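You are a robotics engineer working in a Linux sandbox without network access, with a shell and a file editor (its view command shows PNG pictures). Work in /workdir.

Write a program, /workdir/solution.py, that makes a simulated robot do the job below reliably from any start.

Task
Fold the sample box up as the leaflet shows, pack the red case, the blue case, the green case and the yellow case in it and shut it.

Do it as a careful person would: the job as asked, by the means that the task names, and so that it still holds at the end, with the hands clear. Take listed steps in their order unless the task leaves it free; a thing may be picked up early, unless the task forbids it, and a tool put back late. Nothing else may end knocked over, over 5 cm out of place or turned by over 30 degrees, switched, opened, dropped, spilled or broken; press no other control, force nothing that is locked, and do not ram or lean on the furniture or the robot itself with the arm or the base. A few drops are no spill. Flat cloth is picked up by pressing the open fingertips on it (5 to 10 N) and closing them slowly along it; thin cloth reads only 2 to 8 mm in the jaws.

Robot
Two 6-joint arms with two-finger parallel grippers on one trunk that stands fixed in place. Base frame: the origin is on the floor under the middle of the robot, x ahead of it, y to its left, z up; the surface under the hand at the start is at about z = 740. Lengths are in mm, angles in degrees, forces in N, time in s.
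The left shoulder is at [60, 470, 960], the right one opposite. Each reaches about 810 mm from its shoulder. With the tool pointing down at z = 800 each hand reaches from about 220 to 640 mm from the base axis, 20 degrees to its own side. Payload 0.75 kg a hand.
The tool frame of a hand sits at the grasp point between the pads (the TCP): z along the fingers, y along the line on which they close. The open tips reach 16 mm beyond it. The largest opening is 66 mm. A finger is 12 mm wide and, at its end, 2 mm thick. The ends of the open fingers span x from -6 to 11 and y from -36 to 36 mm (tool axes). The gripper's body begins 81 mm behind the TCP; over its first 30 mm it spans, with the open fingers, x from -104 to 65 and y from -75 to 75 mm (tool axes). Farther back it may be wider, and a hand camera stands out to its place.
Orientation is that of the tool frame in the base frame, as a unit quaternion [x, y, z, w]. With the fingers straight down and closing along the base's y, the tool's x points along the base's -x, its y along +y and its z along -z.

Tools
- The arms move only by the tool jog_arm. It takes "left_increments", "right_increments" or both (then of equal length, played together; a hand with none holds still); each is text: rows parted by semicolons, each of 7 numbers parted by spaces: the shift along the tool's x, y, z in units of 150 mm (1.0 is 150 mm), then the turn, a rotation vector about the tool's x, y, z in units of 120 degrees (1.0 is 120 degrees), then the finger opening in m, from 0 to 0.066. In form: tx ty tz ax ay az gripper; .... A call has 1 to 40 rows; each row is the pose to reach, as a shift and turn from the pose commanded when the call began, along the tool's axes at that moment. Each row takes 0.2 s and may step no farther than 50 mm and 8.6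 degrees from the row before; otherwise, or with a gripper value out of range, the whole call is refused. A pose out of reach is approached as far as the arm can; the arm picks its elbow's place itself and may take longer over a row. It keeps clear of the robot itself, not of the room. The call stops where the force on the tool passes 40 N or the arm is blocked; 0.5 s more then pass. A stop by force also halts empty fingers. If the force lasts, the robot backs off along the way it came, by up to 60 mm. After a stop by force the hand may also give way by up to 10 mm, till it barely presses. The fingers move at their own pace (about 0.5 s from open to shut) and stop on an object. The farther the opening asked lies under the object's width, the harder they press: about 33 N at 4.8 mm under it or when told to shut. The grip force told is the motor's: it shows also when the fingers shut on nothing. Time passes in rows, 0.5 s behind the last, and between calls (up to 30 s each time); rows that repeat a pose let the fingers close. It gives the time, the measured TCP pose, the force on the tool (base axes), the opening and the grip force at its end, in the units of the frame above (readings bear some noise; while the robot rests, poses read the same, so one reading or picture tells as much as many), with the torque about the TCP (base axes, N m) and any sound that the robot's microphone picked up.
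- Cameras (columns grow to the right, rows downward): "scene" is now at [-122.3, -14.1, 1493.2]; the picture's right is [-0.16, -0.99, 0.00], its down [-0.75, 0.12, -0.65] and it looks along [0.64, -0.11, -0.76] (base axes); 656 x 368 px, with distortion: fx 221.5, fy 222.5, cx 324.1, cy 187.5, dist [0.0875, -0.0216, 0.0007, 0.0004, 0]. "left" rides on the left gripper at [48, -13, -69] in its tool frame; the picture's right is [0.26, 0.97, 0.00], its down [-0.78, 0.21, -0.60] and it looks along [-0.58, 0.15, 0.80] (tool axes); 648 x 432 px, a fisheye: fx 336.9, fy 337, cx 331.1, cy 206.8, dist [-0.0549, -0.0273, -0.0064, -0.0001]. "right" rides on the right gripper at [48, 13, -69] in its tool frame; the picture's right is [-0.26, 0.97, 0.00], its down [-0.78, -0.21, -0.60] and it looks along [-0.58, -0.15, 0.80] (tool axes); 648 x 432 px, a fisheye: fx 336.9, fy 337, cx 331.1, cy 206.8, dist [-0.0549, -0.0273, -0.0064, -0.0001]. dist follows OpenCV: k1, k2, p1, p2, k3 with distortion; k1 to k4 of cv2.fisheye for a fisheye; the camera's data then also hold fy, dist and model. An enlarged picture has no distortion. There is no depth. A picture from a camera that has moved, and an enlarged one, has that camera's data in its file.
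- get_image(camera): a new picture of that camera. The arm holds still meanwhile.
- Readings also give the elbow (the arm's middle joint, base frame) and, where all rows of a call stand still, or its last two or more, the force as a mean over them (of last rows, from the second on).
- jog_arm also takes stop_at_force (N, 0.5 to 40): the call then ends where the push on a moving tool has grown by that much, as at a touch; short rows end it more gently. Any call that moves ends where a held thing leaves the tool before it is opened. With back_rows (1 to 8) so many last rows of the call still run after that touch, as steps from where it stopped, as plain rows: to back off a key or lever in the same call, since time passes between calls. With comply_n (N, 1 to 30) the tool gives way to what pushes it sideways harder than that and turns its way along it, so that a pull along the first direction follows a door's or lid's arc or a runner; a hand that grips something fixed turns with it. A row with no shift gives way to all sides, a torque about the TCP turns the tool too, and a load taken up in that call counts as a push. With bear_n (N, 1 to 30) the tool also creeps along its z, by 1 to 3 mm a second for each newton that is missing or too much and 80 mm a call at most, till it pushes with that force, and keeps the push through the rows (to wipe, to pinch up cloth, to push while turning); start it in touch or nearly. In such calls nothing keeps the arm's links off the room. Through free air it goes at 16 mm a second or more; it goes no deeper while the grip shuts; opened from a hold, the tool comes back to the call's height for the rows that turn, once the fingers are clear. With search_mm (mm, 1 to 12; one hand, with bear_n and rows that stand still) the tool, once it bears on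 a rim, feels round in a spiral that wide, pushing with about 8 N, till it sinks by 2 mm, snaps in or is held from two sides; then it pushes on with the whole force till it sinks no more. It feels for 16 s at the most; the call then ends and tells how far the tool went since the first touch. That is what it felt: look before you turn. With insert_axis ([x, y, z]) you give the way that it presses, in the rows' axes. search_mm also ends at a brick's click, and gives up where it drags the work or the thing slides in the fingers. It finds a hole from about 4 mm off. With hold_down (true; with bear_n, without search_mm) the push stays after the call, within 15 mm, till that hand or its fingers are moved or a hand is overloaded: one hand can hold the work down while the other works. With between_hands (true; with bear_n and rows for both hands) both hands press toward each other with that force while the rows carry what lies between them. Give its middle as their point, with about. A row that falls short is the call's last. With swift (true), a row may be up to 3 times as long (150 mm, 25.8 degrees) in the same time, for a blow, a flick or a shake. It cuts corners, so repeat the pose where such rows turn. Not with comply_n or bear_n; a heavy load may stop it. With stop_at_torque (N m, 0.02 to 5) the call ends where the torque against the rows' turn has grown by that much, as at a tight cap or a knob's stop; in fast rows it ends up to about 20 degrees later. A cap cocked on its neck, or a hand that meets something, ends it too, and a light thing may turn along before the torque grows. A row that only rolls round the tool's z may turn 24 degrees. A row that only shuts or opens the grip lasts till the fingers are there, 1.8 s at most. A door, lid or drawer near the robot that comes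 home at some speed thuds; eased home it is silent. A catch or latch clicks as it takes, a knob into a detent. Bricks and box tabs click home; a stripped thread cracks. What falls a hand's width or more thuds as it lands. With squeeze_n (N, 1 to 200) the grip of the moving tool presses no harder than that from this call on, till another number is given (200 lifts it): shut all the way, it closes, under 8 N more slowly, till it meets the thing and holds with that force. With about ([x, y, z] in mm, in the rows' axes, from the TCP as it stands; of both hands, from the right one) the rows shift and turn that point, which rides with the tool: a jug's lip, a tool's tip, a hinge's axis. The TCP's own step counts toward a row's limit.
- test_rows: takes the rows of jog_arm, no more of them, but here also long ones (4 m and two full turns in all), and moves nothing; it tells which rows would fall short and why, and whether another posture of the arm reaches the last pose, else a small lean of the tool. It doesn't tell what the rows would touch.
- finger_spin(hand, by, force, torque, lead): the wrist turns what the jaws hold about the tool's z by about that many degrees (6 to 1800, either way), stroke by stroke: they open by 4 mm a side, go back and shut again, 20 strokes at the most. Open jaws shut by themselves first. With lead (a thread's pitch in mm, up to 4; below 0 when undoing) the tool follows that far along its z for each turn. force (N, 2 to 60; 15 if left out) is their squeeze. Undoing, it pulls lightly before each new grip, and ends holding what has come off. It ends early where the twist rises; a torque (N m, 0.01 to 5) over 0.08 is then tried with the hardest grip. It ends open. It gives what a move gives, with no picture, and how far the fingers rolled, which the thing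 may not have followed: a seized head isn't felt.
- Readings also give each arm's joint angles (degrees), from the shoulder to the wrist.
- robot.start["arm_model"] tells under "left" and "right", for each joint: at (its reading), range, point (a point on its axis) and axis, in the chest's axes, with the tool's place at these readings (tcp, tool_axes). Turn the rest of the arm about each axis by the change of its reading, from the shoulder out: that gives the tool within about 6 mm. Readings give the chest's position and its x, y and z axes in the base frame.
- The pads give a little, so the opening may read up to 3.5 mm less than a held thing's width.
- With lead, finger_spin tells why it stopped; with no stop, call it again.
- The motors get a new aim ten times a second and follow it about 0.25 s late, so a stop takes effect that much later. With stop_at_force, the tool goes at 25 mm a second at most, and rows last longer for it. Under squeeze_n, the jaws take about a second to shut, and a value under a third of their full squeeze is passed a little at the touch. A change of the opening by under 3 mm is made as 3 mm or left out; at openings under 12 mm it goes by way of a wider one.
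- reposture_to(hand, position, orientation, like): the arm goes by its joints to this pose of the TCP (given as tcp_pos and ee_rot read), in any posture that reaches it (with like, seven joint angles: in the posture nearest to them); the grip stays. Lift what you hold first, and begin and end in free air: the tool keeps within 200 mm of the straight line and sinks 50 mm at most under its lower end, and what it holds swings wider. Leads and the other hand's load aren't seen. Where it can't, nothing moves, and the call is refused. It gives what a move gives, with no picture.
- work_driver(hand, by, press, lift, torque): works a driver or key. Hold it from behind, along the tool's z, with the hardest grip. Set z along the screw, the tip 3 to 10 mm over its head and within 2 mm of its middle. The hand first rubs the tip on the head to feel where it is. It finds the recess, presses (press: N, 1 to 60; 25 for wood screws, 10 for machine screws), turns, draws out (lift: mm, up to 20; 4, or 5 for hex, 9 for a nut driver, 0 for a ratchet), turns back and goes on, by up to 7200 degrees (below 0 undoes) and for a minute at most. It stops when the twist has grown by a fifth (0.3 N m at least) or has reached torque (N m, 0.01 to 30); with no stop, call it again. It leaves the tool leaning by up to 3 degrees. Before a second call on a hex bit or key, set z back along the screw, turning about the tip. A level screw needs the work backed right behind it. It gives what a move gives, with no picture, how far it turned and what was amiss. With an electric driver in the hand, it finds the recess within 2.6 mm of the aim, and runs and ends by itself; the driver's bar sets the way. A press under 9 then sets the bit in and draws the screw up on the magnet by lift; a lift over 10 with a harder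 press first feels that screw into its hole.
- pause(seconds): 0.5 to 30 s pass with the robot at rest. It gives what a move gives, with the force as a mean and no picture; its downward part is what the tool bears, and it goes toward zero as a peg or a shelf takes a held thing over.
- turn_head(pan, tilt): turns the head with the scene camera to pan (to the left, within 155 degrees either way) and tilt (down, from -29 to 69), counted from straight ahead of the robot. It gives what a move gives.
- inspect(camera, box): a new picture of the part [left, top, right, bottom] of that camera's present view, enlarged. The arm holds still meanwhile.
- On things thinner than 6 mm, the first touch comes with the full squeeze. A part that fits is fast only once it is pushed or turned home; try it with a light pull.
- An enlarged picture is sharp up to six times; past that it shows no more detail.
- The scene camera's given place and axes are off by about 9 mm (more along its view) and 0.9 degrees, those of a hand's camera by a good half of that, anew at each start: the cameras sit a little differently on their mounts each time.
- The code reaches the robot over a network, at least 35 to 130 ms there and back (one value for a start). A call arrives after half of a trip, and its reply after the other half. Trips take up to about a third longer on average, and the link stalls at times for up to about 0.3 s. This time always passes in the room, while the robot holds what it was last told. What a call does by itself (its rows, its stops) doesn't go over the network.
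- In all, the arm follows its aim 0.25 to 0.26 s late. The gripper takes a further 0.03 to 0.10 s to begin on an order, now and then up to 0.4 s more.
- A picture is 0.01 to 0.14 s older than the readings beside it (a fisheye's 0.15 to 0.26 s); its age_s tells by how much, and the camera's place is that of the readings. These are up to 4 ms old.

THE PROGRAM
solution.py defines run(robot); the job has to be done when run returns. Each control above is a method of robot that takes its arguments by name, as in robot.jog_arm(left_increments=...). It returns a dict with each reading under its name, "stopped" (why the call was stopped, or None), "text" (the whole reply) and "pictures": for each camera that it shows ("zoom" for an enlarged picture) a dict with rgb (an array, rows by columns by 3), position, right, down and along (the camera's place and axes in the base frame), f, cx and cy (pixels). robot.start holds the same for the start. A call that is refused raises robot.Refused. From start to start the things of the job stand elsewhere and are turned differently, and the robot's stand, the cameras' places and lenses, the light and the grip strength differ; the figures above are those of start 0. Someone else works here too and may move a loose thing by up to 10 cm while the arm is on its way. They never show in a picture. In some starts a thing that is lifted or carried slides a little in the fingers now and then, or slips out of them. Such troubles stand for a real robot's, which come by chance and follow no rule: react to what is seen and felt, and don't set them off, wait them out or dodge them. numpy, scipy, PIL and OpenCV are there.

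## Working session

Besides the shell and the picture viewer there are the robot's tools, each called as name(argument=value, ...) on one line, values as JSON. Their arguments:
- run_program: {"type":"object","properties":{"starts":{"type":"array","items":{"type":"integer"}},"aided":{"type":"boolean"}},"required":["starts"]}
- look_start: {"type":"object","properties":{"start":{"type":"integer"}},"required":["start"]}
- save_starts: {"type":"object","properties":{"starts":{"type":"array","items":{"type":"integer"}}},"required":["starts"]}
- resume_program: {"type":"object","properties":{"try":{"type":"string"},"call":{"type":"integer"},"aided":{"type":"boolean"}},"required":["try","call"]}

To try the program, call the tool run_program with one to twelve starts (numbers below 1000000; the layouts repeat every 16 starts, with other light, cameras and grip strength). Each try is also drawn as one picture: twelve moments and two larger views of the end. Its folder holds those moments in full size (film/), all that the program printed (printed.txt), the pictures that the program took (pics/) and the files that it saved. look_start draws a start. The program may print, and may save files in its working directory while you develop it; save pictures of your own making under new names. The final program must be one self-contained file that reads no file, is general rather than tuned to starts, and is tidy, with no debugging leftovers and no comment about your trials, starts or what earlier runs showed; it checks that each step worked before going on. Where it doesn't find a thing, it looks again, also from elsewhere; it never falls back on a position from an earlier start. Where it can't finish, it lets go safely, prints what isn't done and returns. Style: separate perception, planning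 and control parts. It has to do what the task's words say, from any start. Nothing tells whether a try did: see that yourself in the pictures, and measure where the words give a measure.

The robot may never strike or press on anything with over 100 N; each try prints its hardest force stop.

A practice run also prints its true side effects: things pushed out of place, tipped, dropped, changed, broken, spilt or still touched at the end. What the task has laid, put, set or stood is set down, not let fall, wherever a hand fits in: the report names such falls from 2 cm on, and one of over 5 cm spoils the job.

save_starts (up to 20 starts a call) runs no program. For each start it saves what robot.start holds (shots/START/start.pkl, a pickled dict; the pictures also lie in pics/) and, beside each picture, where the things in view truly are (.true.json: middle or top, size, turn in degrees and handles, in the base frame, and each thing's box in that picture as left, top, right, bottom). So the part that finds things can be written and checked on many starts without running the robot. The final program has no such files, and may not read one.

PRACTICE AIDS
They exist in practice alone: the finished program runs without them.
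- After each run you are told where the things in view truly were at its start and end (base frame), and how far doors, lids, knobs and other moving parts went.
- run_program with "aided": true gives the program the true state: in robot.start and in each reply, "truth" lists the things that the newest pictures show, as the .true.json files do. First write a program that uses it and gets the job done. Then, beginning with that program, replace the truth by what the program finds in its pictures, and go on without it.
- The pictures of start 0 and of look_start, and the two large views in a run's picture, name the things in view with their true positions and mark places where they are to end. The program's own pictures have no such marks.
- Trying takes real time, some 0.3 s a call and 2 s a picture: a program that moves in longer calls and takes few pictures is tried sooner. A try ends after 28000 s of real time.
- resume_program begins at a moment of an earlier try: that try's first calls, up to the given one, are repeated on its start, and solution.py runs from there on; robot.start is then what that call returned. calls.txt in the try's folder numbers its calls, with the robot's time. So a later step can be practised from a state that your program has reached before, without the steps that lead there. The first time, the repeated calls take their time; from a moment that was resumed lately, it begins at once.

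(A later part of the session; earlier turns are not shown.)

```bash
cd /workdir; cat src/vision.py src/control.py
```

```text
from boxmodel import *

# ======================================================================================
# Perception
# ======================================================================================

PLATE_X, PLATE_Z = 174.0, 834.0         # front edge of the plate that the arms stand on


def camera_pose(picture):
    U, _, V = np.linalg.svd(np.stack([picture["right"], picture["down"], picture["along"]], 1))
    return pose(picture["position"], U @ V)


def tool_reading(reply, hand):
    return pose(reply[hand + "_tcp_pos"], Rotation.from_quat(reply[hand + "_ee_rot"]).as_matrix())


def project(picture, points):
    """Pixels of points that are given in the camera's frame."""
    x, y, z = points[..., 0], points[..., 1], points[..., 2]
    k = picture.get("dist")
    if picture.get("model") == "fisheye":
        r = np.hypot(x, y) + 1e-9
        angle = np.arctan2(r, z)
        t = np.minimum(angle, 1.3) ** 2
        scale = angle * (1 + t * (k[0] + t * (k[1] + t * (k[2] + t * k[3])))) / r
        a, b = x * scale, y * scale
    else:
        a, b = x / np.maximum(z, 1.0), y / np.maximum(z, 1.0)
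        if picture.get("model") == "radial":
            t = np.minimum(a * a + b * b, 3.2)
            g = 1 + t * (k[0] + t * (k[1] + t * k[4]))
            a, b = (a * g + 2 * k[2] * a * b + k[3] * (t + 2 * a * a),
                    b * g + k[2] * (t + 2 * b * b) + 2 * k[3] * a * b)
    return np.stack([a * picture["f"] + picture["cx"], b * picture.get("fy", picture["f"]) + picture["cy"]], -1)


def sample(image, pixels, order=1):
    return map_coordinates(image, [pixels[..., 1], pixels[..., 0]], order=order)


def brownness(rgb):
    f = cv2.GaussianBlur(rgb.astype("f4"), (0, 0), 0.7)
    return f[..., 0] - f[..., 2]


def block(x, y, z):
    return np.array([(a, b, c) for a in x for b in y for c in z], float)


FINGER_SECTIONS = ((16, (-1.6, 8.7), (0, 1.5)), (-10, (-10.5, 14.2), (2.3, 12)), (-36, (-19, 19.5), (4.6, 23)),
                   (-44, (-23, 25), (5.3, 25)), (-54, (-26, 29), (6, 26.5)), (-81, (-20, 22), (6.5, 27)))


def finger_solids(opening):
    """Convex pieces of both fingers, as corner points in the tool frame."""
    solids = []
    for s in (1, -1):
        rings = [block(x, s * (opening / 2 + vec(*y)), (z,)) for z, x, y in FINGER_SECTIONS]
        solids += [np.vstack(pair) for pair in zip(rings, rings[1:])]
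    return solids


def hand_body_solids(hand):
    return [block((-32, 36), (-75, 75), (-81, -114)), block((40, 70), (-SIDE[hand] * 3, -SIDE[hand] * 30), (-68, -100)),
            block((-104, -30), (-26, 26), (-88, -150)), block((-32, 32), (-32, 32), (-114, -225))]


def arm_solids(hand, tool, opening):
    """Convex pieces of a whole arm in the base frame."""
    frames = joint_frames(hand, joints_for(hand, tool))
    solids = [apply(tool, solid) for solid in finger_solids(opening) + hand_body_solids(hand)]
    solids.append(apply(frames[2], block((-40, 330), (-48, 48), (-36, 36))))
    solids.append(apply(frames[1], block((-36, 85), (-55, 55), (-40, 335))))
    return solids


def blot_out(mask, picture, solid):
    """Clear the pixels that a convex solid (camera frame) covers."""
    i, j = np.triu_indices(len(solid), 1)
    f = np.linspace(0, 1, 7)[:, None, None]
    points = (solid[i] * (1 - f) + solid[j] * f).reshape(-1, 3)
    points = points[points[:, 2] > 4]
    if len(points) > 2:
        pixels = np.clip(project(picture, points), -4000, 4000).astype(np.int32)
        cv2.fillConvexPoly(mask, cv2.convexHull(pixels), 0)


def clear_view(picture, camera, solids, margin):
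    """1 where the picture shows the room and not the robot."""
    height, width = picture["rgb"].shape[:2]
    mask = np.ones((height, width), np.uint8)
    if picture.get("model") == "fisheye":
        rows, columns = np.mgrid[:height, :width]
        mask[np.hypot(columns - picture["cx"], rows - picture["cy"]) > 0.93 * picture["f"]] = 0
    plate = [block((-200, PLATE_X), (y, y + 150), (PLATE_Z - 62, PLATE_Z)) for y in range(-600, 600, 150)]
    for solid in solids + plate:
        solid = apply(inverse(camera), solid)
        if np.linalg.norm(solid, axis=1).max() > 55:          # not the camera's own housing
            blot_out(mask, picture, solid)
    return cv2.erode(mask, np.ones((2 * margin + 1,) * 2, np.uint8), borderValue=0)


def falling_edges(image, clear, pixels, normals, reach, level):
    """Offsets along the normals to where the image falls most sharply nearby, and where that was found."""
    steps = np.arange(-reach - 2, reach + 2.1, 0.5)
    line = pixels[:, None] + normals[:, None] * steps[None, :, None]
    values, seen = sample(image, line), sample(clear, line, 0) > 0
    fall = (values[:, :-4] - values[:, 4:]) * (seen[:, :-4] & seen[:, 4:])
    a, b, c = fall[:, :-2], fall[:, 1:-1], fall[:, 2:]
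    peak = (b >= a) & (b > c) & (b > level / 2) & seen[:, :-6] & seen[:, 6:]
    score = peak * np.minimum(b, level) * np.exp(-0.5 * (steps[3:-3] / reach) ** 2)
    i, j = np.arange(len(pixels)), score.argmax(1)
    a, b, c = a[i, j], b[i, j], c[i, j]
    return steps[3:-3][j] + 0.5 * np.clip(0.5 * (a - c) / (a - 2 * b + c - 1e-9), -1, 1), score.max(1) > 0


def finger_outline(opening):
    """Points on the edges of the fingers that a hand's own camera sees against the room, and their directions."""
    points, along = [], []
    for s in (1, -1):
        y = s * opening / 2
        edges = [((8.7, y + s * 0.46, 16), (0.208, s * 0.414, -1), s, np.linspace(2, 30, 15))]
        if opening > 15:
            edges += [((8.7, y, 16), (-1, 0, 0), -s, np.linspace(2.5, 8, 5)),
                      ((-1.6, y, 16), (-0.331, s * 0.088, -1), -s, np.linspace(3, 30, 12))]
        for start, direction, sense, lengths in edges:
            points += [vec(*start) + vec(*direction) * d for d in lengths]
            along += [vec(*direction) * sense] * len(lengths)
    return np.array(points), np.array(along)


def first_hits(poses, eye, rays):
    """For rays from the eye (box frame): how many ray lengths away the nearest panel is, and its number."""
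    nearest, which = np.full(len(rays), np.inf), np.full(len(rays), -1)
    for number, (name, (_, _, _, outline)) in enumerate(PANELS.items()):
        T = inverse(poses[name])
        o, d = apply(T, eye), rays @ T[:3, :3].T
        for z in (0.0, CARD):
            t = (z - o[2]) / np.where(np.abs(d[:, 2]) < 1e-9, 1e-9, d[:, 2])
            at = o[:2] + t[:, None] * d[:, :2]
            hit = (t > 0) & (t < nearest) & inside_polygon(outline, at)
            if name == "floor":
                hit &= ~((np.abs(np.abs(at[:, 0]) - 51) < 18) & (np.abs(at[:, 1] + 69.75) < 2.25))
            nearest[hit], which[hit] = t[hit], number
    return nearest, which


class Estimate:
    """What is known of the arms' and cameras' errors and of the box, as a mean and a covariance."""

    ARM = {"left": slice(0, 9), "right": slice(15, 24)}
    MOUNT = {"left": slice(9, 15), "right": slice(24, 30), "scene": slice(30, 36)}
    PLAY = slice(36, 42)        # the error of the hand in the picture at hand that the model leaves
    BOX = slice(42, 45)
    ANGLES = slice(45, 45 + len(HINGES))

    def __init__(self, start):
        arm = [1, 1.2, 1.5, 2.5, 2, 2, 4, 4, 4, 4, 4, 4, 0.4, 0.4, 0.4]
        spread = vec(*arm, *arm, 7, 7, 9, 0.7, 0.7, 0.7, *[1] * 6, 1, 1, 1, *[0.05] * len(HINGES))
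        self.x, self.cov = np.zeros(len(spread)), np.diag(spread ** 2)
        self.mount = {h: inverse(tool_reading(start, h)) @ camera_pose(start["pictures"][h]) for h in SIDE}

    @property
    def box(self):
        return on_table(*self.x[self.BOX])

    @property
    def angles(self):
        return dict(zip(HINGES, self.x[self.ANGLES]))

    def tool(self, hand, read):
        return true_tool(hand, read, self.x[self.ARM[hand]])

    def joints(self, hand, tool):
        return joints_to_read(hand, tool, self.x[self.ARM[hand]])

    def reset(self, part, mean, spread):
        self.x[part] = mean
        self.cov[part, :] = self.cov[:, part] = 0
        self.cov[part, part] = np.diag(np.asarray(spread, float) ** 2)

    def box_may_have_moved(self, mm, degrees):
        self.cov[self.BOX, self.BOX] += np.diag(vec(mm, mm, degrees) ** 2)

    def expect(self, hinge, angle, spread):
        i = self.ANGLES.start + HINGES.index(hinge)
        self.reset(slice(i, i + 1), angle, [spread])

    def camera(self, name, picture, x=None):
        """The true pose of the camera that took a picture."""
        x = self.x if x is None else x
        if name == "scene":
            return camera_pose(picture) @ nudge(x[self.MOUNT[name]])
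        tool = true_tool(name, camera_pose(picture) @ inverse(self.mount[name]), x[self.ARM[name]])
        return tool @ nudge(x[self.PLAY]) @ self.camera_in_tool(name, x)

    def camera_in_tool(self, hand, x):
        return nudge(x[self.MOUNT[hand]]) @ self.mount[hand]

    def refine(self, measure, free, reaches):
        """Fit the state to edges. measure(x, reach) searches for them and gives a function of the state
        for their misses in pixels, and their weights. Returns the last misses."""
        prior, information = self.x.copy(), np.linalg.inv(self.cov)
        x, gained, misses = self.x.copy(), 0, np.zeros(0)
        for reach in reaches:
            miss, weight = measure(x, reach)
            if len(weight) < 8:
                return np.zeros(0)
            misses = miss(x)
            J = np.zeros((len(misses), len(x)))
            for i in free:
                step = np.zeros(len(x))
                step[i] = 0.01
                J[:, i] = (miss(x + step) - misses) / 0.01
            scale, dx = max(reach / 5, 0.6), np.zeros(len(x))
            for widen in (3, 2, 1.4, 1, 1):
                w = weight / scale ** 2 / (1 + ((misses + J @ dx) / (scale * widen)) ** 2) ** 2
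                gained = J.T @ (J * w[:, None])
                dx = -np.linalg.solve(information + gained, J.T @ (w * misses) + information @ (x - prior))
            x, misses = x + dx, misses + J @ dx
        self.x, self.cov = x, np.linalg.inv(information + gained)
        return misses

    def see_fingers(self, hand, picture, opening):
        """Find the camera's place on the hand from its fingertips, seen against the card."""
        image = brownness(picture["rgb"])
        clear = np.ones(image.shape, np.uint8)
        points, along = finger_outline(opening)

        def pixels(x, at):
            return project(picture, apply(inverse(self.camera_in_tool(hand, x)), at))

        def measure(x, reach):
            p = pixels(x, points)
            n = unit(pixels(x, points + 0.3 * along) - p)[:, ::-1] * (-1, 1)
            offset, found = falling_edges(image, clear, p, n, reach, np.percentile(image, 85) / 2.5)
            target, n, at = (p + n * offset[:, None])[found], n[found], points[found]
            return lambda y: ((pixels(y, at) - target) * n).sum(1), np.full(len(at), 0.3)

        part = self.MOUNT[hand]
        return self.refine(measure, range(part.start, part.stop), (40, 30, 20, 12, 6, 3, 3))

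    def see_box(self, name, picture, solids, reaches):
        """Update from the outline of the box in a picture; solids are the robot's parts that may hide it."""
        self.reset(self.PLAY, 0, (0.7, 0.7, 0.5, 0.15, 0.15, 0.15))
        image = brownness(picture["rgb"])
        clear = clear_view(picture, self.camera(name, picture), solids, 4 + reaches[0] // 4)
        level = max(np.percentile(image[clear > 0], 95) / 2.5, 10) if clear.any() else 10
        folded = {}

        def view(x):
            key = x[self.ANGLES].tobytes()
            if key not in folded:
                folded[key] = panel_poses(dict(zip(HINGES, x[self.ANGLES])))
            return inverse(self.camera(name, picture, x)) @ on_table(*x[self.BOX]), folded[key]

        def measure(x, reach):
            to_camera, poses = view(x)
            eye = inverse(to_camera)[:3, 3]
            faces = np.array([CARD * (apply(inverse(poses[p]), eye)[2] > CARD / 2) for p in PANELS])
            keep = ~RIM_IS_CREASE
            panel = RIM_PANEL[keep]
            flat = np.c_[RIM_AT[keep], faces[panel]]
            out = np.c_[RIM_NORMAL[keep], np.zeros(len(flat))]
            at, beside, ahead = (fold_points(poses, panel, flat + d) for d in (0, out, np.cross(UP, out)))
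            inner = fold_points(poses, panel, flat - 0.3 * out)
            outer = fold_points(poses, panel, flat + 1.5 * out)
            behind, what = first_hits(poses, eye, outer - eye)
            shown = (first_hits(poses, eye, inner - eye)[0] > 0.999) & ((what < 0) | (what == panel))
            p, p_out, p_ahead = (project(picture, apply(to_camera, a)) for a in (at, beside, ahead))
            n = unit(p_ahead - p)[:, ::-1] * (1, -1)
            across = ((p_out - p) * n).sum(1)
            n *= np.sign(across)[:, None]
            shown &= (apply(to_camera, at)[:, 2] > 20) & (np.abs(across) > 0.2) & (sample(clear, p, 0) > 0)
            panel, flat, p, n, edge = panel[shown], flat[shown], p[shown], n[shown], RIM_EDGE[keep][shown]
            self.expected = len(p)
            if not len(p):
                return None, ()
            offset, found = falling_edges(image, clear, p, n, reach, level)
            panel, flat, target, n, edge = (a[found] for a in (panel, flat, p + n * offset[:, None], n, edge))
            self.matched = (p, target)

            def miss(y):
                T, P = view(y)
                return ((project(picture, apply(T, fold_points(P, panel, flat))) - target) * n).sum(1)
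            return miss, 1 / np.maximum(np.bincount(edge)[edge] / 1.5, 3) if len(edge) else ()

        parts = [self.MOUNT[name], self.BOX] + ([self.ARM[name], self.PLAY] if name in SIDE else [])
        free = [i for part in parts for i in range(part.start, part.stop)]
        free += [i for i in range(self.ANGLES.start, self.ANGLES.stop) if self.cov[i, i] > 0.01]
        misses = self.refine(measure, free, reaches)
        return np.sum(np.abs(misses) < 1.2), self.expected


def table_view(picture, camera, xs, ys, z):
    """The pixels at which the picture shows a grid of points at one height."""
    X, Y = np.meshgrid(xs, ys, indexing="ij")
    return project(picture, apply(inverse(camera), np.stack([X, Y, np.full_like(X, z)], -1))).astype("f4")


def find_blank(picture, camera, solids):
    """The place and turn of the flat blank in a picture of the table, and how well it matches (0 to 1)."""
    cell, half = 4.0, 85
    xs, ys = np.arange(-240, 1100, cell), np.arange(-760, 760, cell)
    pixels = table_view(picture, camera, xs, ys, TABLE_Z + CARD)
    rgb = cv2.remap(picture["rgb"], pixels, None, cv2.INTER_LINEAR).astype("f4")
    seen = cv2.remap(clear_view(picture, camera, solids, 2), pixels, None, cv2.INTER_NEAREST) > 0
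    r, g, b = rgb[..., 0], rgb[..., 1], rgb[..., 2]
    card = (r > 55) & (r - b > 0.24 * r) & (g > 0.62 * r) & (g < 0.92 * r) & (b > 0.3 * r)
    evidence = (np.where(card, 1, -1) * seen).astype("f4")
    best = (-np.inf,)
    for yaw in np.arange(-180, 180, 3.0):
        shape = np.zeros((2 * half + 1,) * 2, np.uint8)
        for _, _, _, outline in PANELS.values():
            corners = outline @ rz(yaw)[:2, :2].T / cell + half
            cv2.fillPoly(shape, [np.round(corners[:, ::-1] * 16).astype(np.int32)], 1, shift=4)
        template = 2 * shape.astype("f4") - cv2.dilate(shape, np.ones((9, 9), np.uint8))
        scores = cv2.matchTemplate(evidence, template, cv2.TM_CCORR)
        i, j = np.unravel_index(scores.argmax(), scores.shape)
        if scores[i, j] > best[0]:
            best = (scores[i, j], xs[i + half], ys[j + half], yaw, scores[i, j] / np.abs(template).sum())
    return vec(*best[1:4]), best[4]


CARD_COLOUR = vec(200, 166, 120)
COLOURED_DEPTH = 7.0        # a case's coloured lid reaches this far down
CASE_HUES = {                # hues, and the least saturation at each
    "red": ((-16, 14), (0.36, 0.42)), "blue": ((195, 240), (0.3, 0.3)), "green": ((105, 165), (0.26, 0.26)),
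    "yellow": ((37, 52, 68), (0.65, 0.26, 0.26))}
MAP_CELL = 4.0
MAP_X, MAP_Y = np.arange(160, 900, MAP_CELL), np.arange(-660, 660, MAP_CELL)


def colour_gains(picture, camera, box):
    """The factors for a camera's channels that give the flat blank its standard hue."""
    points = [(u, v, CARD) for u in range(-80, 81, 8) for v in range(-60, 250, 8)]
    pixels = project(picture, apply(inverse(camera) @ box, points))
    rgb = np.stack([sample(picture["rgb"][..., k], pixels, 0) for k in range(3)], 1).astype(float)
    rgb = rgb[(rgb[:, 0] - rgb[:, 2] > 0.2 * rgb[:, 0]) & (rgb[:, 0] > 0.7 * np.percentile(rgb[:, 0], 90))]
    gains = CARD_COLOUR / np.median(rgb, 0)
    return gains / gains.mean()


def colour_mask(rgb, colour):
    hue, saturation, value = cv2.split(cv2.cvtColor(cv2.GaussianBlur(rgb.astype("f4"), (0, 0), 0.8), cv2.COLOR_RGB2HSV))
    return (saturation > np.interp(wrap(hue - 120) + 120, *CASE_HUES[colour], left=1, right=1)) & (value > 55)


def find_case(picture, camera, gains, colour, clear, near=None):
    """The pose of a case (its origin under its middle) that best explains a patch of its colour, or None."""
    mask = (colour_mask(picture["rgb"] * gains, colour) & (clear > 0)).astype("f4")
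    xs, ys = (MAP_X, MAP_Y) if near is None else (np.arange(-140, 140, 2.0) + at for at in near[:2])
    cell = xs[1] - xs[0]
    pixels = table_view(picture, camera, xs, ys, TABLE_Z + CASE_HEIGHT - 2)
    top = cv2.remap(mask, pixels, None, cv2.INTER_LINEAR)
    inner, outer = (cv2.boxFilter(top, -1, (int(mm / cell) | 1,) * 2) * mm ** 2 for mm in (50, 100))
    scores = (inner - 2 * (outer - inner)) / CASE_WIDTH ** 2
    i, j = np.unravel_index(scores.argmax(), scores.shape)
    if scores[i, j] < 0.2:
        return None
    xs, ys = (np.arange(-44, 44, 0.5) + at for at in (xs[i], ys[j]))
    top = cv2.remap(mask, table_view(picture, camera, xs, ys, TABLE_Z + CASE_HEIGHT), None, cv2.INTER_LINEAR)
    count, labels, stats, _ = cv2.connectedComponentsWithStats((top > 0.5).astype(np.uint8))
    patches = [k for k in range(1, count) if stats[k, 4] > 0.15 * stats[1:, 4].max()]
    rows, columns = np.nonzero(np.isin(labels, patches))
    hull = cv2.convexHull(np.c_[xs[rows], ys[columns]].astype("f4"))[:, 0]
    skirt = COLOURED_DEPTH * (camera[:2, 3] - hull.mean(0)) / (camera[2, 3] - TABLE_Z - CASE_HEIGHT)
    best = None
    for yaw in np.arange(0, 90, 1.0):
        axes = rz(yaw)[:2, :2]
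        low, high = (hull @ axes).min(0) - np.minimum(skirt @ axes, 0), (hull @ axes).max(0) - np.maximum(skirt @ axes, 0)
        if best is None or np.sum(high - low) < best[0].sum():
            best = (high - low, axes @ (low + high) / 2, yaw)
    size, middle, yaw = best
    return on_table(*middle, yaw) if np.abs(size - CASE_WIDTH).max() < 11 else None


def find_obstacles(picture, camera, clear, known):
    """For each cell of the map, the distance to the nearest thing that stands on the table, apart from
    the known ones, which are given as convex solids."""
    clear = clear.copy()
    for solid in known:
        blot_out(clear, picture, apply(inverse(camera), solid))
    clear = cv2.erode(clear, np.ones((7, 7), np.uint8))
    pixels = table_view(picture, camera, MAP_X, MAP_Y, TABLE_Z)
    light = cv2.remap(picture["rgb"].max(2) * clear, pixels, None, cv2.INTER_NEAREST)
    things = (light > 1.9 * np.percentile(light[light > 0], 35)).astype(np.uint8)
    things = cv2.morphologyEx(things, cv2.MORPH_OPEN, np.ones((3, 3), np.uint8))
    things = cv2.morphologyEx(things, cv2.MORPH_CLOSE, np.ones((9, 9), np.uint8))
    return MAP_CELL * (cv2.distanceTransform(1 - things, cv2.DIST_L2, 5) - cv2.distanceTransform(things, cv2.DIST_L2, 5))
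from vision import *

# ======================================================================================
# Control
# ======================================================================================

HAND_DOWN = np.diag([-1.0, 1.0, -1.0])


class Stopped(Failed):
    """The robot ended a move by itself."""


def tip_at(point, R, part=(0, 0, 0)):
    """The tool's pose with the middle of the tips (or a part beside it, in tool axes) at a point."""
    return pose(point, R) @ pose(-TIP - vec(*part))


def raised(T, mm):
    return pose((0, 0, mm)) @ T


def raised_to(T, height):
    return raised(T, max(0.0, height - apply(T, TIP)[2]))


class Hand:
    """One arm: what it was told, what it reads, and how its joints trail their command."""

    def __init__(self, name, start, estimate):
        self.name, self.estimate = name, estimate
        self.command = self.goal = None
        self.synced = False                 # whether the command is known exactly
        self.grip = WIDE_OPEN
        self.trim = np.zeros((2, 6))        # learnt lag of each joint, turning down and up
        self.sense = np.zeros(6)            # which way each joint last turned
        self.force = np.zeros(3)
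        self.take(start)

    def take(self, reply):
        self.read = tool_reading(reply, self.name)
        self.width = reply[self.name + "_grip_width"]
        self.felt = vec(*reply[self.name + "_contact_force"])

    @property
    def tool(self):
        return self.estimate.tool(self.name, self.read)

    @property
    def tip(self):
        return apply(self.tool, TIP)

    def commands(self, steps):
        """The poses to command so that the tool goes through these (pose, force) steps, in spite of
        its sag and of the dead band of its joints."""
        q_now = joints_for(self.name, self.read if self.force @ self.force < 1 else self.read_goal)
        commands, self.turned = [], np.zeros(6, bool)
        for tool, force in steps:
            q = self.estimate.joints(self.name, tool)
            frames = joint_frames(self.name, q)
            sag, band = sag_and_friction(frames)
            push = JOINT_GIVE * joint_torques(frames, apply(tool, TIP), force)
            bearing_down = (np.abs(push) > 0.3) & (force @ force > 50)
            moves = np.abs(q - q_now) > np.where(bearing_down, 0.6, 0.05)
            self.sense = np.where(moves, np.sign(q - q_now), np.where(bearing_down, np.sign(push), self.sense))
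            self.turned |= moves
            q_now = np.where(moves, q, q_now)
            lag = self.sense * band * np.where(bearing_down, 0.5, 1) + np.where(self.sense > 0, self.trim[1], self.trim[0])
            commands.append(tool_at(self.name, q - sag + lag + push))
        self.read_goal = tool_at(self.name, q)
        return commands

    def slacken(self):
        """After a stop the arm is told to stay where it is."""
        q = joints_for(self.name, self.read)
        self.command = tool_at(self.name, q - sag_and_friction(joint_frames(self.name, q))[0])
        self.goal, self.force, self.synced = self.tool, np.zeros(3), False

    def learn(self):
        """After a free move: take part of what each joint fell short into its lag."""
        short = self.estimate.joints(self.name, self.goal) - joints_for(self.name, self.read)
        for j in np.flatnonzero(self.turned & (np.abs(short) < 1.5)):
            row = int(self.sense[j] > 0)
            gain = 0.6 if short[j] * self.sense[j] > 0 else 0.3
            self.trim[row, j] = np.clip(self.trim[row, j] + gain * short[j], -0.6, 0.6)


class Way:
    """A waypoint: the tool's pose, the opening (None: as before), the force to push with at the tip,
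    and the pace in mm a row."""

    def __init__(self, tool, grip=None, force=(0, 0, 0), pace=20.0, rest=0):
        self.tool, self.grip, self.force, self.pace, self.rest = tool, grip, vec(*force), pace, rest

    def seen_from(self, T):
        return Way(T @ self.tool, self.grip, T[:3, :3] @ self.force, self.pace, self.rest)


class Motion:
    """Moves one or both hands through waypoints given as true poses."""

    def __init__(self, robot, estimate):
        self.robot = robot
        self.hands = {name: Hand(name, robot.start, estimate) for name in SIDE}
        self.clicks = 0

    def take(self, reply):
        for hand in self.hands.values():
            hand.take(reply)
        self.reply = reply
        self.clicks += (reply.get("heard") or "").count("click")
        return reply

    def pause(self, seconds):
        self.take(self.robot.pause(seconds=seconds))

    def command(self, name, tool):
        """Command a pose outright."""
        self.take(self.robot.reposture_to(hand=name, position=tool[:3, 3].tolist(),
                                          orientation=Rotation.from_matrix(tool[:3, :3]).as_quat().tolist()))
        self.hands[name].command, self.hands[name].synced = tool, True

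    def reposture(self, name, tool):
        self.command(name, tool)
        self.hands[name].goal, self.hands[name].force = self.hands[name].tool, np.zeros(3)

    def steps(self, paths):
        """Cut waypoints, played together, into rows of (pose, force, opening) for each hand."""
        last = {n: Way(self.hands[n].goal, self.hands[n].grip, self.hands[n].force) for n in paths}
        rows = {n: [] for n in paths}
        for ways in zip(*paths.values()):
            count = 1
            for name, way in zip(paths, ways):
                mm, degrees = gap_between(last[name].tool, way.tool)
                count = max(count, int(np.ceil(max(mm / way.pace, degrees / min(6.0, way.pace * 0.6)))))
            rest = max(way.rest for way in ways)
            for name, way in zip(paths, ways):
                a = last[name]
                grip = a.grip if way.grip is None else way.grip
                for k in range(1, count + rest + 1):
                    f = min(k / count, 1.0)
                    tool = blend(a.tool @ pose(TIP), way.tool @ pose(TIP), f) @ pose(-TIP)
                    rows[name].append((tool, a.force + f * (way.force - a.force), a.grip + f * (grip - a.grip)))
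                last[name] = Way(way.tool, grip, way.force)
        return rows

    def run(self, paths, free=False, carrying=False, **options):
        """paths: for each hand that moves, its waypoints. free: nothing is touched at their end."""
        rows = self.steps(paths)
        poses, grips = {}, {}
        for name, steps in rows.items():
            hand = self.hands[name]
            poses[name] = hand.commands([step[:2] for step in steps])
            grips[name] = [step[2] for step in steps]
            hand.goal, hand.force = steps[-1][:2]
        self.play(poses, grips, options, carrying)
        if free:
            for name in paths:
                self.hands[name].learn()

    def play(self, poses, grips, options, carrying=False):
        """Send commanded poses, with rows put in where a step would be too long. Card that slips from
        between the fingers ends a call and slackens both arms; the rest is then sent again."""
        todo = [{name: (poses[name][k], grips[name][k]) for name in poses} for k in range(len(next(iter(poses.values()))))]
        while todo:
            rows, last = [], {name: self.hands[name].command for name in poses}
            for step in todo:
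                gaps = np.array([gap_between(last[name], step[name][0]) for name in poses])
                count = int(np.ceil(max((gaps / (45.0, 8.0)).max(), 1e-6)))
                rows += [{name: (blend(last[name], step[name][0], i / count), step[name][1]) for name in poses}
                         for i in range(1, count + 1)]
                last = {name: step[name][0] for name in poses}
            batch, texts = rows[:40], {}
            for name in poses:
                hand = self.hands[name]
                numbers = [np.r_[nudge_of(inverse(hand.command) @ row[name][0]) / ([150] * 3 + [120] * 3),
                                 np.clip(row[name][1], 0, WIDE_OPEN) / 1000] for row in batch]
                texts[name + "_increments"] = ";".join(" ".join("%.6f" % v for v in row) for row in numbers)
                hand.command, hand.grip = batch[-1][name]
            stopped = self.take(self.robot.jog_arm(**texts, **options))["stopped"]
            if "out of reach" in self.reply["text"]:
                stopped = "a pose was out of reach"
                print([l for l in self.reply["text"].split("\n") if "out of reach" in l])
            todo = rows[40:]
            if stopped:
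                if carrying or "left the tool" not in stopped:
                    for hand in self.hands.values():
                        hand.slacken()
                    raise Stopped(stopped)
                print("   (", stopped, ")")
                done = re.search(r"row (\d+)", stopped)
                done = int(done.group(1)) if done else len(batch)
                for name in sorted(SIDE, key=lambda n: n in poses):
                    self.command(name, rows[done - 1][name][0] if name in poses else self.hands[name].command)
                todo = rows[done:]

    def move(self, name, *ways, free=False, **options):
        self.run({name: list(ways)}, free, **options)

    def settle(self, name, tolerance=1.0, tries=4, **options):
        """Close in on the goal in free air."""
        hand = self.hands[name]
        for _ in range(tries):
            if np.linalg.norm(hand.tip - apply(hand.goal, TIP)) < tolerance:
                break
            self.move(name, Way(hand.goal), free=True, **options)
```

```bash
cd /workdir; cat src/work.py; sed -n 1,330p src/plan.py
```

```text
from control import *


def pointing(direction, chisel):
    """The tool's axes with the fingers along direction and its x as near to chisel as may be."""
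    z = unit(direction)
    x = unit(vec(*chisel) - z * (z @ vec(*chisel)))
    return np.stack([x, np.cross(z, x), z], 1)


def leaning(azimuth, lean, roll=0.0):
    """The tool's axes with the fingers down, leant by lean so that they point toward azimuth; at roll 0
    the camera is on the side that they point away from."""
    return rz(azimuth) @ ry(-lean) @ rz(roll) @ HAND_DOWN


def bearing(hand, point):
    return heading(vec(*point) - shoulder(hand))


def park_pose(hand):
    return pose((300, 430 * SIDE[hand], 990), leaning(-30 * SIDE[hand], 0))
from work import *

# ======================================================================================
# Planning: strokes of a hand in the box frame, and where the box has to lie for them
# ======================================================================================


def edge_points(solid, step=16.0):
    """Points along the edges of a solid made by block()."""
    points = []
    for i in range(8):
        for j in (i | 1, i | 2, i | 4):
            if j != i:
                count = int(np.linalg.norm(solid[j] - solid[i]) / step) + 2
                points.append(np.linspace(solid[i], solid[j], count))
    return np.unique(np.vstack(points).round(3), axis=0)


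FOREARM_RADIUS = 45.0
BODY_POINTS = {h: np.vstack([edge_points(s) for s in hand_body_solids(h)]) for h in SIDE}


def finger_points(opening, sides=(1, -1), step=1.0):
    """Points along the long edges of the fingers."""
    z = np.arange(16, -81, -step)
    table = np.array([(at, *x, *y) for at, x, y in FINGER_SECTIONS])[::-1]
    x0, x1, y0, y1 = (np.interp(z, table[:, 0], table[:, k]) for k in range(1, 5))
    return np.vstack([np.c_[x, s * (opening / 2 + y), z] for s in sides for x in (x0, x1) for y in (y0, y1)])


def hand_points(hand, T, opening):
    return apply(T, np.vstack([BODY_POINTS[hand], finger_points(opening, step=12.0)]))


def arm_points(hand, T, opening):
    """The hand and, as points on its axis, the forearm."""
    frames = joint_frames(hand, joints_for(hand, T))
    return hand_points(hand, T, opening), np.linspace(frames[2][:3, 3], frames[4][:3, 3], 14)


def arms_apart(one, other):
    """Least distance between two arms, as given by arm_points."""
    return min(cKDTree(a).query(b, distance_upper_bound=200)[0].min() - FOREARM_RADIUS * (i + j)
               for i, a in enumerate(one) for j, b in enumerate(other))


def box_clearance(points, angles):
    """Least distance of points (box frame) from the panels that don't lie on the table."""
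    least = np.inf
    for name, T in panel_poses(angles).items():
        outline = PANELS[name][3]
        if apply(T, np.c_[outline, np.zeros(len(outline))])[:, 2].max() > 6:
            distances = distance_to_block(apply(inverse(T), points), np.r_[outline.min(0), 0], np.r_[outline.max(0), CARD])
            least = min(least, distances.min())
    return least


def case_clearance(points, case):
    half = CASE_WIDTH / 2
    return distance_to_block(apply(inverse(case), points), vec(-half, -half, 0), vec(half, half, CASE_HEIGHT)).min(initial=np.inf)


def outline_of(points, step=12.0):
    """Points round the convex hull of points as seen from above."""
    if not len(points):
        return np.zeros((0, 2))
    hull = cv2.convexHull(points[:, :2].astype("f4"))[:, 0].astype(float)
    return np.vstack([np.linspace(a, b, int(np.linalg.norm(b - a) / step) + 1, endpoint=False)
                      for a, b in zip(hull, np.roll(hull, -1, 0))])


class Shadow:
    """What a set of points (z from the table) covers from above, in the layers that obstacles take up."""

    def __init__(self, points, thin=outline_of):
        z = points[:, 2]
        self.low = thin(points[z < CASE_HEIGHT + 7])
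        self.plate = thin(points[(z > 22) & (z < PLATE_Z + 12 - TABLE_Z)])
        self.foot, self.high = thin(points[z < 60]), thin(points[(z >= 60) & (z < 240)])


class Room:
    """The fixed things on the table, and the cases that lie on it."""

    def __init__(self, distances, cases):
        self.distances, self.cases = distances, cases

    def without(self, colours):
        return Room(self.distances, {colour: case for colour, case in self.cases.items() if colour not in colours})

    @staticmethod
    def placed(frames, xy):
        return np.einsum("nij,mj->nmi", frames[:, :2, :2], xy) + frames[:, None, :2, 3]

    def free(self, xy):
        cells = np.rint((xy - (MAP_X[0], MAP_Y[0])) / MAP_CELL).astype(int)
        cells = np.clip(cells, 0, np.array(self.distances.shape) - 1)
        return self.distances[cells[..., 0], cells[..., 1]]

    def clearance(self, frames, shadow):
        """For each frame that the shadow may be given in: its distance from the fixed things.
        The leaflet leans away from the box, which leaves more room higher up."""
        return np.min([(self.placed(frames, shadow.plate)[..., 0] - PLATE_X - 6).min(1, initial=999),
                       self.free(self.placed(frames, shadow.foot)).min(1, initial=999) - 4,
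                       self.free(self.placed(frames, shadow.high)).min(1, initial=999) + 10], 0)

    def in_the_way(self, frames, shadow, gap):
        """For each frame and each case: whether the shadow comes within the gap of it."""
        low, half = self.placed(frames, shadow.low), vec(CASE_WIDTH, CASE_WIDTH) / 2
        near = [distance_to_block((low - case[:2, 3]) @ case[:2, :2], -half, half).min(1, initial=999) < gap
                for case in self.cases.values()]
        return np.array(near, bool).reshape(len(self.cases), len(frames)).T


def crease_frame(hinge, along, angles=None):
    """In the box frame: origin on the crease, x across it to the flap lying flat, z to the inner face."""
    parent, at, axis, _ = PANELS[hinge]
    return panel_poses(angles or {})[parent] @ pose(at + np.abs(axis) * along,
                                                     np.stack([np.cross(UP, axis), -axis, UP], 1))


def crease_torque(hinge, angle):
    """N mm that it takes to fold a crease to this angle."""
    _, _, axis, outline = PANELS[hinge]
    return 1.1 * np.ptp(outline @ axis[:2]) * min(angle / 10, 1)


def jaws(point, finger, tilt, opening, flip, lean=0.0):
    """The tool in a crease frame, closing across the crease, with a fingertip (1: the outer one, -1: the
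    inner one) at point (x, z). Tilt raises the outer one; lean turns the hand about the line between them."""
    across = vec(cos(tilt), 0, sin(tilt))
    z = ry(-tilt) @ vec(0, sin(lean), -cos(lean))
    middle = vec(point[0], 0, point[1]) + ry(-tilt) @ vec(-finger * opening / 2, 0, TIP_HALF_WIDTH * abs(sin(lean)))
    return tip_at(middle, np.stack([np.cross(flip * across, z), flip * across, z], 1))


class Stroke:
    """What one hand does, as named runs of waypoints in the box frame; the first waypoint is in free air."""

    def __init__(self, hand, frame=np.eye(4), cost=0.0, **runs):
        self.hand, self.cost, self.frame = hand, cost, frame
        self.runs = {name: [way.seen_from(frame) for way in ways] for name, ways in runs.items()}
        ways = [way for run in self.runs.values() for way in run]
        self.first = ways[0]
        self.keys, opening = [(raised_to(ways[0].tool, 110), ways[0].grip)], None
        for way in ways:
            opening = opening if way.grip is None else way.grip
            mm, degrees = gap_between(self.keys[-1][0], way.tool)
            if mm > 25 or degrees > 12 or way is ways[-1] or way.force @ way.force > 50 and mm > 4:
                self.keys.append((way.tool, opening))

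    def points(self):
        return np.vstack([hand_points(self.hand, T, opening) for T, opening in self.keys])

    def tree(self):
        return cKDTree(self.points)

    def shadow(self):
        return Shadow(self.points)

    def margin(self, boxes, room):
        """For each pose of the box: by how many mm, roughly, it may lie off before this stroke fails."""
        margin = np.min([3 * joint_margin(self.hand, boxes @ T) - 9 for T, _ in self.keys], 0)
        reached = np.flatnonzero(margin > 0)
        if len(reached):
            margin[reached] = np.minimum(margin[reached], room.clearance(boxes[reached], self.shadow))
        return margin


def hands_apart(worker, holder):
    held = hand_points(holder.hand, holder.runs["press"][-1].tool, 0)
    return worker.tree.query(held, distance_upper_bound=60)[0].min()


def variants(alongs, leans=(0,)):
    return itertools.product(SIDE, alongs, leans, (1, -1))


def crack_strokes(hinge, width, alongs, tilt=36):
    """Pin the card beside a flat flap with one fingertip, nip the flap's edge with the other, and tilt."""
    inner, down = (width + 5 - 65, CARD / 2), (0, 0, -31)
    for hand, along, lean, flip in variants(alongs):
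        def at(t, opening):
            return jaws(inner, -1, t, opening, flip, lean)
        nip = width - inner[0] - 2
        yield Stroke(hand, crease_frame(hinge, along),
                     hover=[Way(raised(at(-3, 65), 9), 65)],
                     press=[Way(at(-3, 65), force=down, pace=4, rest=1)],
                     nip=[Way(at(-3, nip), nip - 20, down, pace=1, rest=3)],
                     tilt=[Way(at(-1.5, nip), force=down, pace=1, rest=1), Way(at(8, nip), force=down, pace=3),
                           Way(at(tilt, nip - 4), nip - 26, down, pace=6)],
                     leave=[Way(at(tilt - 10, 62), 66, (0, 0, -4), pace=8), Way(raised(at(0, 64), 14), pace=12)])


def lift_path(width, start, angle):
    """Where the tip of an upright finger is when its face, set beside the edge of a flap at the start
    angle, has pushed it to this angle."""
    grip = np.clip(width * sin(start) - CARD / 2, 4.0, 14.0)
    if angle <= 90:
        x, z = width * cos(angle) + CARD / 2 * sin(angle), width * sin(angle) - CARD / 2 * cos(angle)
        return vec(x - 0.088 * grip, z - grip)
    return (ry(-angle) @ (width - 12, 0, -CARD / 2))[::2]


def sweep_strokes(hinge, width, alongs, start, end, press):
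    """Fold a flap that stands a little off the table over, with the inner face of one finger."""
    for hand, along, lean, flip in variants(alongs, (0, 15, -15)):
        def at(angle, shift=(0, 0)):
            return jaws(lift_path(width, start, angle) + shift, 1, -3 if angle < 40 else 0, 66, flip, lean)

        def push(angle):
            return ry(-angle) @ (0, 0, crease_torque(hinge, angle) / (width - 12)) - (2 * (angle < 60), 0, 0)
        fold = [Way(at(a), force=push(a), pace=5) for a in np.linspace(start, end, 12)]
        yield Stroke(hand, crease_frame(hinge, along), cost=abs(lean),
                     hover=[Way(at(start, (8, 9)), 66)],
                     fold=[Way(at(start, (8, 1)), pace=5)] + fold,
                     press=[Way(at(end), force=ry(-end) @ (0, 0, press), pace=3, rest=3)],
                     leave=[Way(at(110), pace=8), Way(at(90, (14, 0)), pace=8), Way(at(90, (14, 25)))])


def ear_strokes(ear, end=139, start=0, height=8):
    """Take an ear of a standing side loosely between the fingertips and turn it in."""
    s = 1 if "+" in ear else -1
    radius = 47 if "front" in ear else 42
    frame = crease_frame(ear, s * (SIDE_U + height), {"side" + ear[-1]: 90}) @ pose((0, 0, -0.5))
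    upward = frame[2, :3]
    for hand, lean, flip in itertools.product(SIDE, (0, 12, -12), (1, -1)):
        def at(angle, opening, back=0.0, up=0.0):
            z, y = ry(-angle) @ (-upward * cos(lean) + (sin(lean), 0, 0)), ry(-angle) @ (0, 0, flip)
            tip = ry(-angle) @ (radius, 0, opening / 2 - CARD / 2 - back) + up * upward
            return tip_at(tip, np.stack([np.cross(y, z), y, z], 1))
        fold = [Way(at(a, 6), force=ry(-a) @ (0, 0, crease_torque(ear, a) / radius), pace=10)
                for a in np.linspace(start, end, 11)[1:]]
        yield Stroke(hand, frame, cost=abs(lean),
                     hover=[Way(at(start, 40, 22, 54 - height), 40)],
                     fold=[Way(at(start, 40, 20), pace=10), Way(at(start, 6, 1.6), 6, pace=5)] + fold,
                     leave=[Way(at(a, 6), pace=10) for a in np.linspace(end, 0.6 * end, 5)[1:]]
                     + [Way(at(0.6 * end, 16, 6), 16), Way(at(0.6 * end, 16, 6, 63 - height), pace=12)])


def on_inner_wall(front, top, inner, from_end):
    """In the front wall's crease frame: (x, z) of a point on the back of the inner wall at these angles."""
    def way(angle):
        return vec(cos(angle), sin(angle))
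    return (WALL_H * way(front) + (TOP_V - INNER_V) * way(front + top) + CARD / 2 * way(front + top + inner - 90)
            + (INNER_V - INNER_END_V - from_end) * way(front + top + inner))


def roll_strokes(start=16, tilt=50):
    """Scoop up the front wall with the upper finger and roll its inner wall over, while the lower finger
    backs it from outside; the jaws end shut on the foot of both."""
    ramp = vec(sin(tilt - 24), cos(tilt - 24))
    for hand, along, lean, flip in variants((0,), (0, 15, -15)):
        def upper(point, opening, push=0.0):
            return Way(jaws(point, -1, -tilt, opening, flip, lean), opening, (-push, 0, 0), pace=6)

        def both(top, inner, radius, slope, slack):
            point = on_inner_wall(90, top, inner, INNER_V - INNER_END_V - radius)
            opening = (CARD / 2 + slack - point[0]) / cos(slope)
            push = ry(-90 - top - inner) @ vec(0.3, 0, 1) * 290 / (radius + 8)
            return Way(jaws(point, -1, -slope, opening, flip, lean), opening, push, pace=3)
        end = on_inner_wall(0, 1, start, 0)
        scoop = [upper(on_inner_wall(*angles, 0) - grip * ramp, 0, 1.5) for angles, grip in
                 (((0, 1, start), end[1] - 1), ((6, 5, 22), 13), ((14, 10, 28), 15), ((30, 10, 30), 16))]
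        rise = [upper(on_inner_wall(front, 10, 28, from_end), opening, 2.5)
                for front, from_end, opening in ((45, 14, 0), (60, 20, 0), (74, 29, 10), (86, 35, 20))]
        roll = [both(*state) for state in ((10, 24, 8, 50, 4), (28, 25, 8.5, 48, 4), (45, 26, 9, 42, 3), (62, 27, 10, 35, 3),
                                           (78, 28, 11, 28, 3), (96, 30, 12, 20, 3), (97, 42, 20, 14, 3), (97, 52, 29, 8, 3),
                                           (97, 58, 36, 3, 3))]
        def astride(x, z, slope, opening, squeeze=0.0, **how):
            return Way(jaws((x, z), -1, slope, opening, flip, lean), opening - squeeze, **how)
        swing = [astride(x, 9 + 0.12 * (x + 23.5), slope, 3.5 - x, squeeze, pace=1.5)
                 for x, slope, squeeze in ((-23.5, 7, 0), (-18, 7, 6), (-13, 7, 6), (-8, 4, 6))]
        yield Stroke(hand, crease_frame("front", along), cost=abs(lean),
                     hover=[upper((end[0] + 8, 11), 0)],
                     fold=[upper((end[0] + 8, 1.5), 0)] + scoop + rise, roll=roll, swing=swing,
                     loosen=[astride(-17, 12, 0, 26, pace=3, rest=2)],
                     pinch=[astride(-17, 12, 0, 26, 26, rest=8)],
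                     click=[astride(-17, 12, 0, 26, 26, force=(0, 0, -force), rest=3) for force in (10, 20, 30)],
                     leave=[astride(-17, 12, 0, 26, 26, rest=1), astride(-17, 12, 0, 26, rest=2), astride(-17, 62, 0, 26, pace=12)])


def ridge_strokes():
    """Press the top of the rolled wall down, with the edges of both fingertips across it."""
    for hand, along, lean, flip in variants((0, -30, 30), (0, 10, -10)):
        R = rx(lean) @ rz(90 * flip) @ HAND_DOWN
        T = tip_at((along, -WALL_V + 4.5, WALL_H + CARD), R)
        yield Stroke(hand, cost=abs(lean) + abs(along) / 3, hover=[Way(raised(T, 14), 20)],
                     press=[Way(T, force=(0, 0, -force), pace=4, rest=3) for force in (10, 22, 31)],
                     leave=[Way(T, pace=4), Way(raised(T, 25))])


def lift_strokes(flap, angle=30):
    """Pinch the standing lid flap and raise the lid by it, so that the back wall stays off the table."""
    for hand, along, lean, flip in variants((0, -45, 45), (0, 15, -15)):
        def at(back, opening, up=0.0):
            frame = crease_frame("flap", along, {"back": back})
            point = (ry(-flap) @ (20 + up, 0, -opening / 2))[::2]
            T = frame @ jaws(point, 1, flap - 90, opening, flip, lean)
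            return inverse(crease_frame("flap", along)) @ T
        yield Stroke(hand, crease_frame("flap", along), cost=abs(lean) + abs(along) / 9,
                     hover=[Way(at(0, 36, 26), 36)],
                     pinch=[Way(at(0, 36), pace=10), Way(at(0, CARD), 0, rest=3)],
                     lift=[Way(at(a, CARD), pace=12) for a in (angle / 3, angle / 1.5, angle, angle / 1.5, angle * 0.42)],
                     leave=[Way(at(angle * 0.42, 30), 30, rest=1), Way(at(angle * 0.42, 30, 35))])


def behind_lid(back, lid, radius):
    """In the back wall's crease frame: (x, z) of a point on the outside of the lid."""
    return (ry(-back) @ (WALL_H, 0, 0) + ry(-back - lid) @ (radius, 0, -CARD / 2))[::2]


def back_strokes(end=94):
    """Slip the lower finger under the lid's end and raise it till the back wall stands."""
    reach = FLAP_V - WALL_V
    for hand, along, lean, flip in variants((0, -30, 30), (0, 15, -15)):
        def at(point, back, push=0.0, pace=15):
            return Way(jaws(point, 1, -50 + max(back - 45, 0) / 2, 66, flip, lean), 66, ry(-back) @ (0, 0, push), pace)
        rise = [at(behind_lid(a, 0, 123 + a / 10), a, 1.6) for a in np.linspace(8, end, 10)]
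        yield Stroke(hand, crease_frame("back", along), cost=abs(lean) + abs(along) / 3,
                     hover=[at((reach + 22, 30), 0)],
                     fold=[at((reach + 14, 1.5), 0, pace=8), at((reach - 18, 1.5), 0, pace=6)] + rise,
                     leave=[at(behind_lid(a, 0, 130), a) for a in (78, 62, 46, 32)]
                     + [at(behind_lid(32, 0, 190), 32), at(behind_lid(32, 0, 190) + (10, 70), 32)])


def lid_strokes(radius=86):
```

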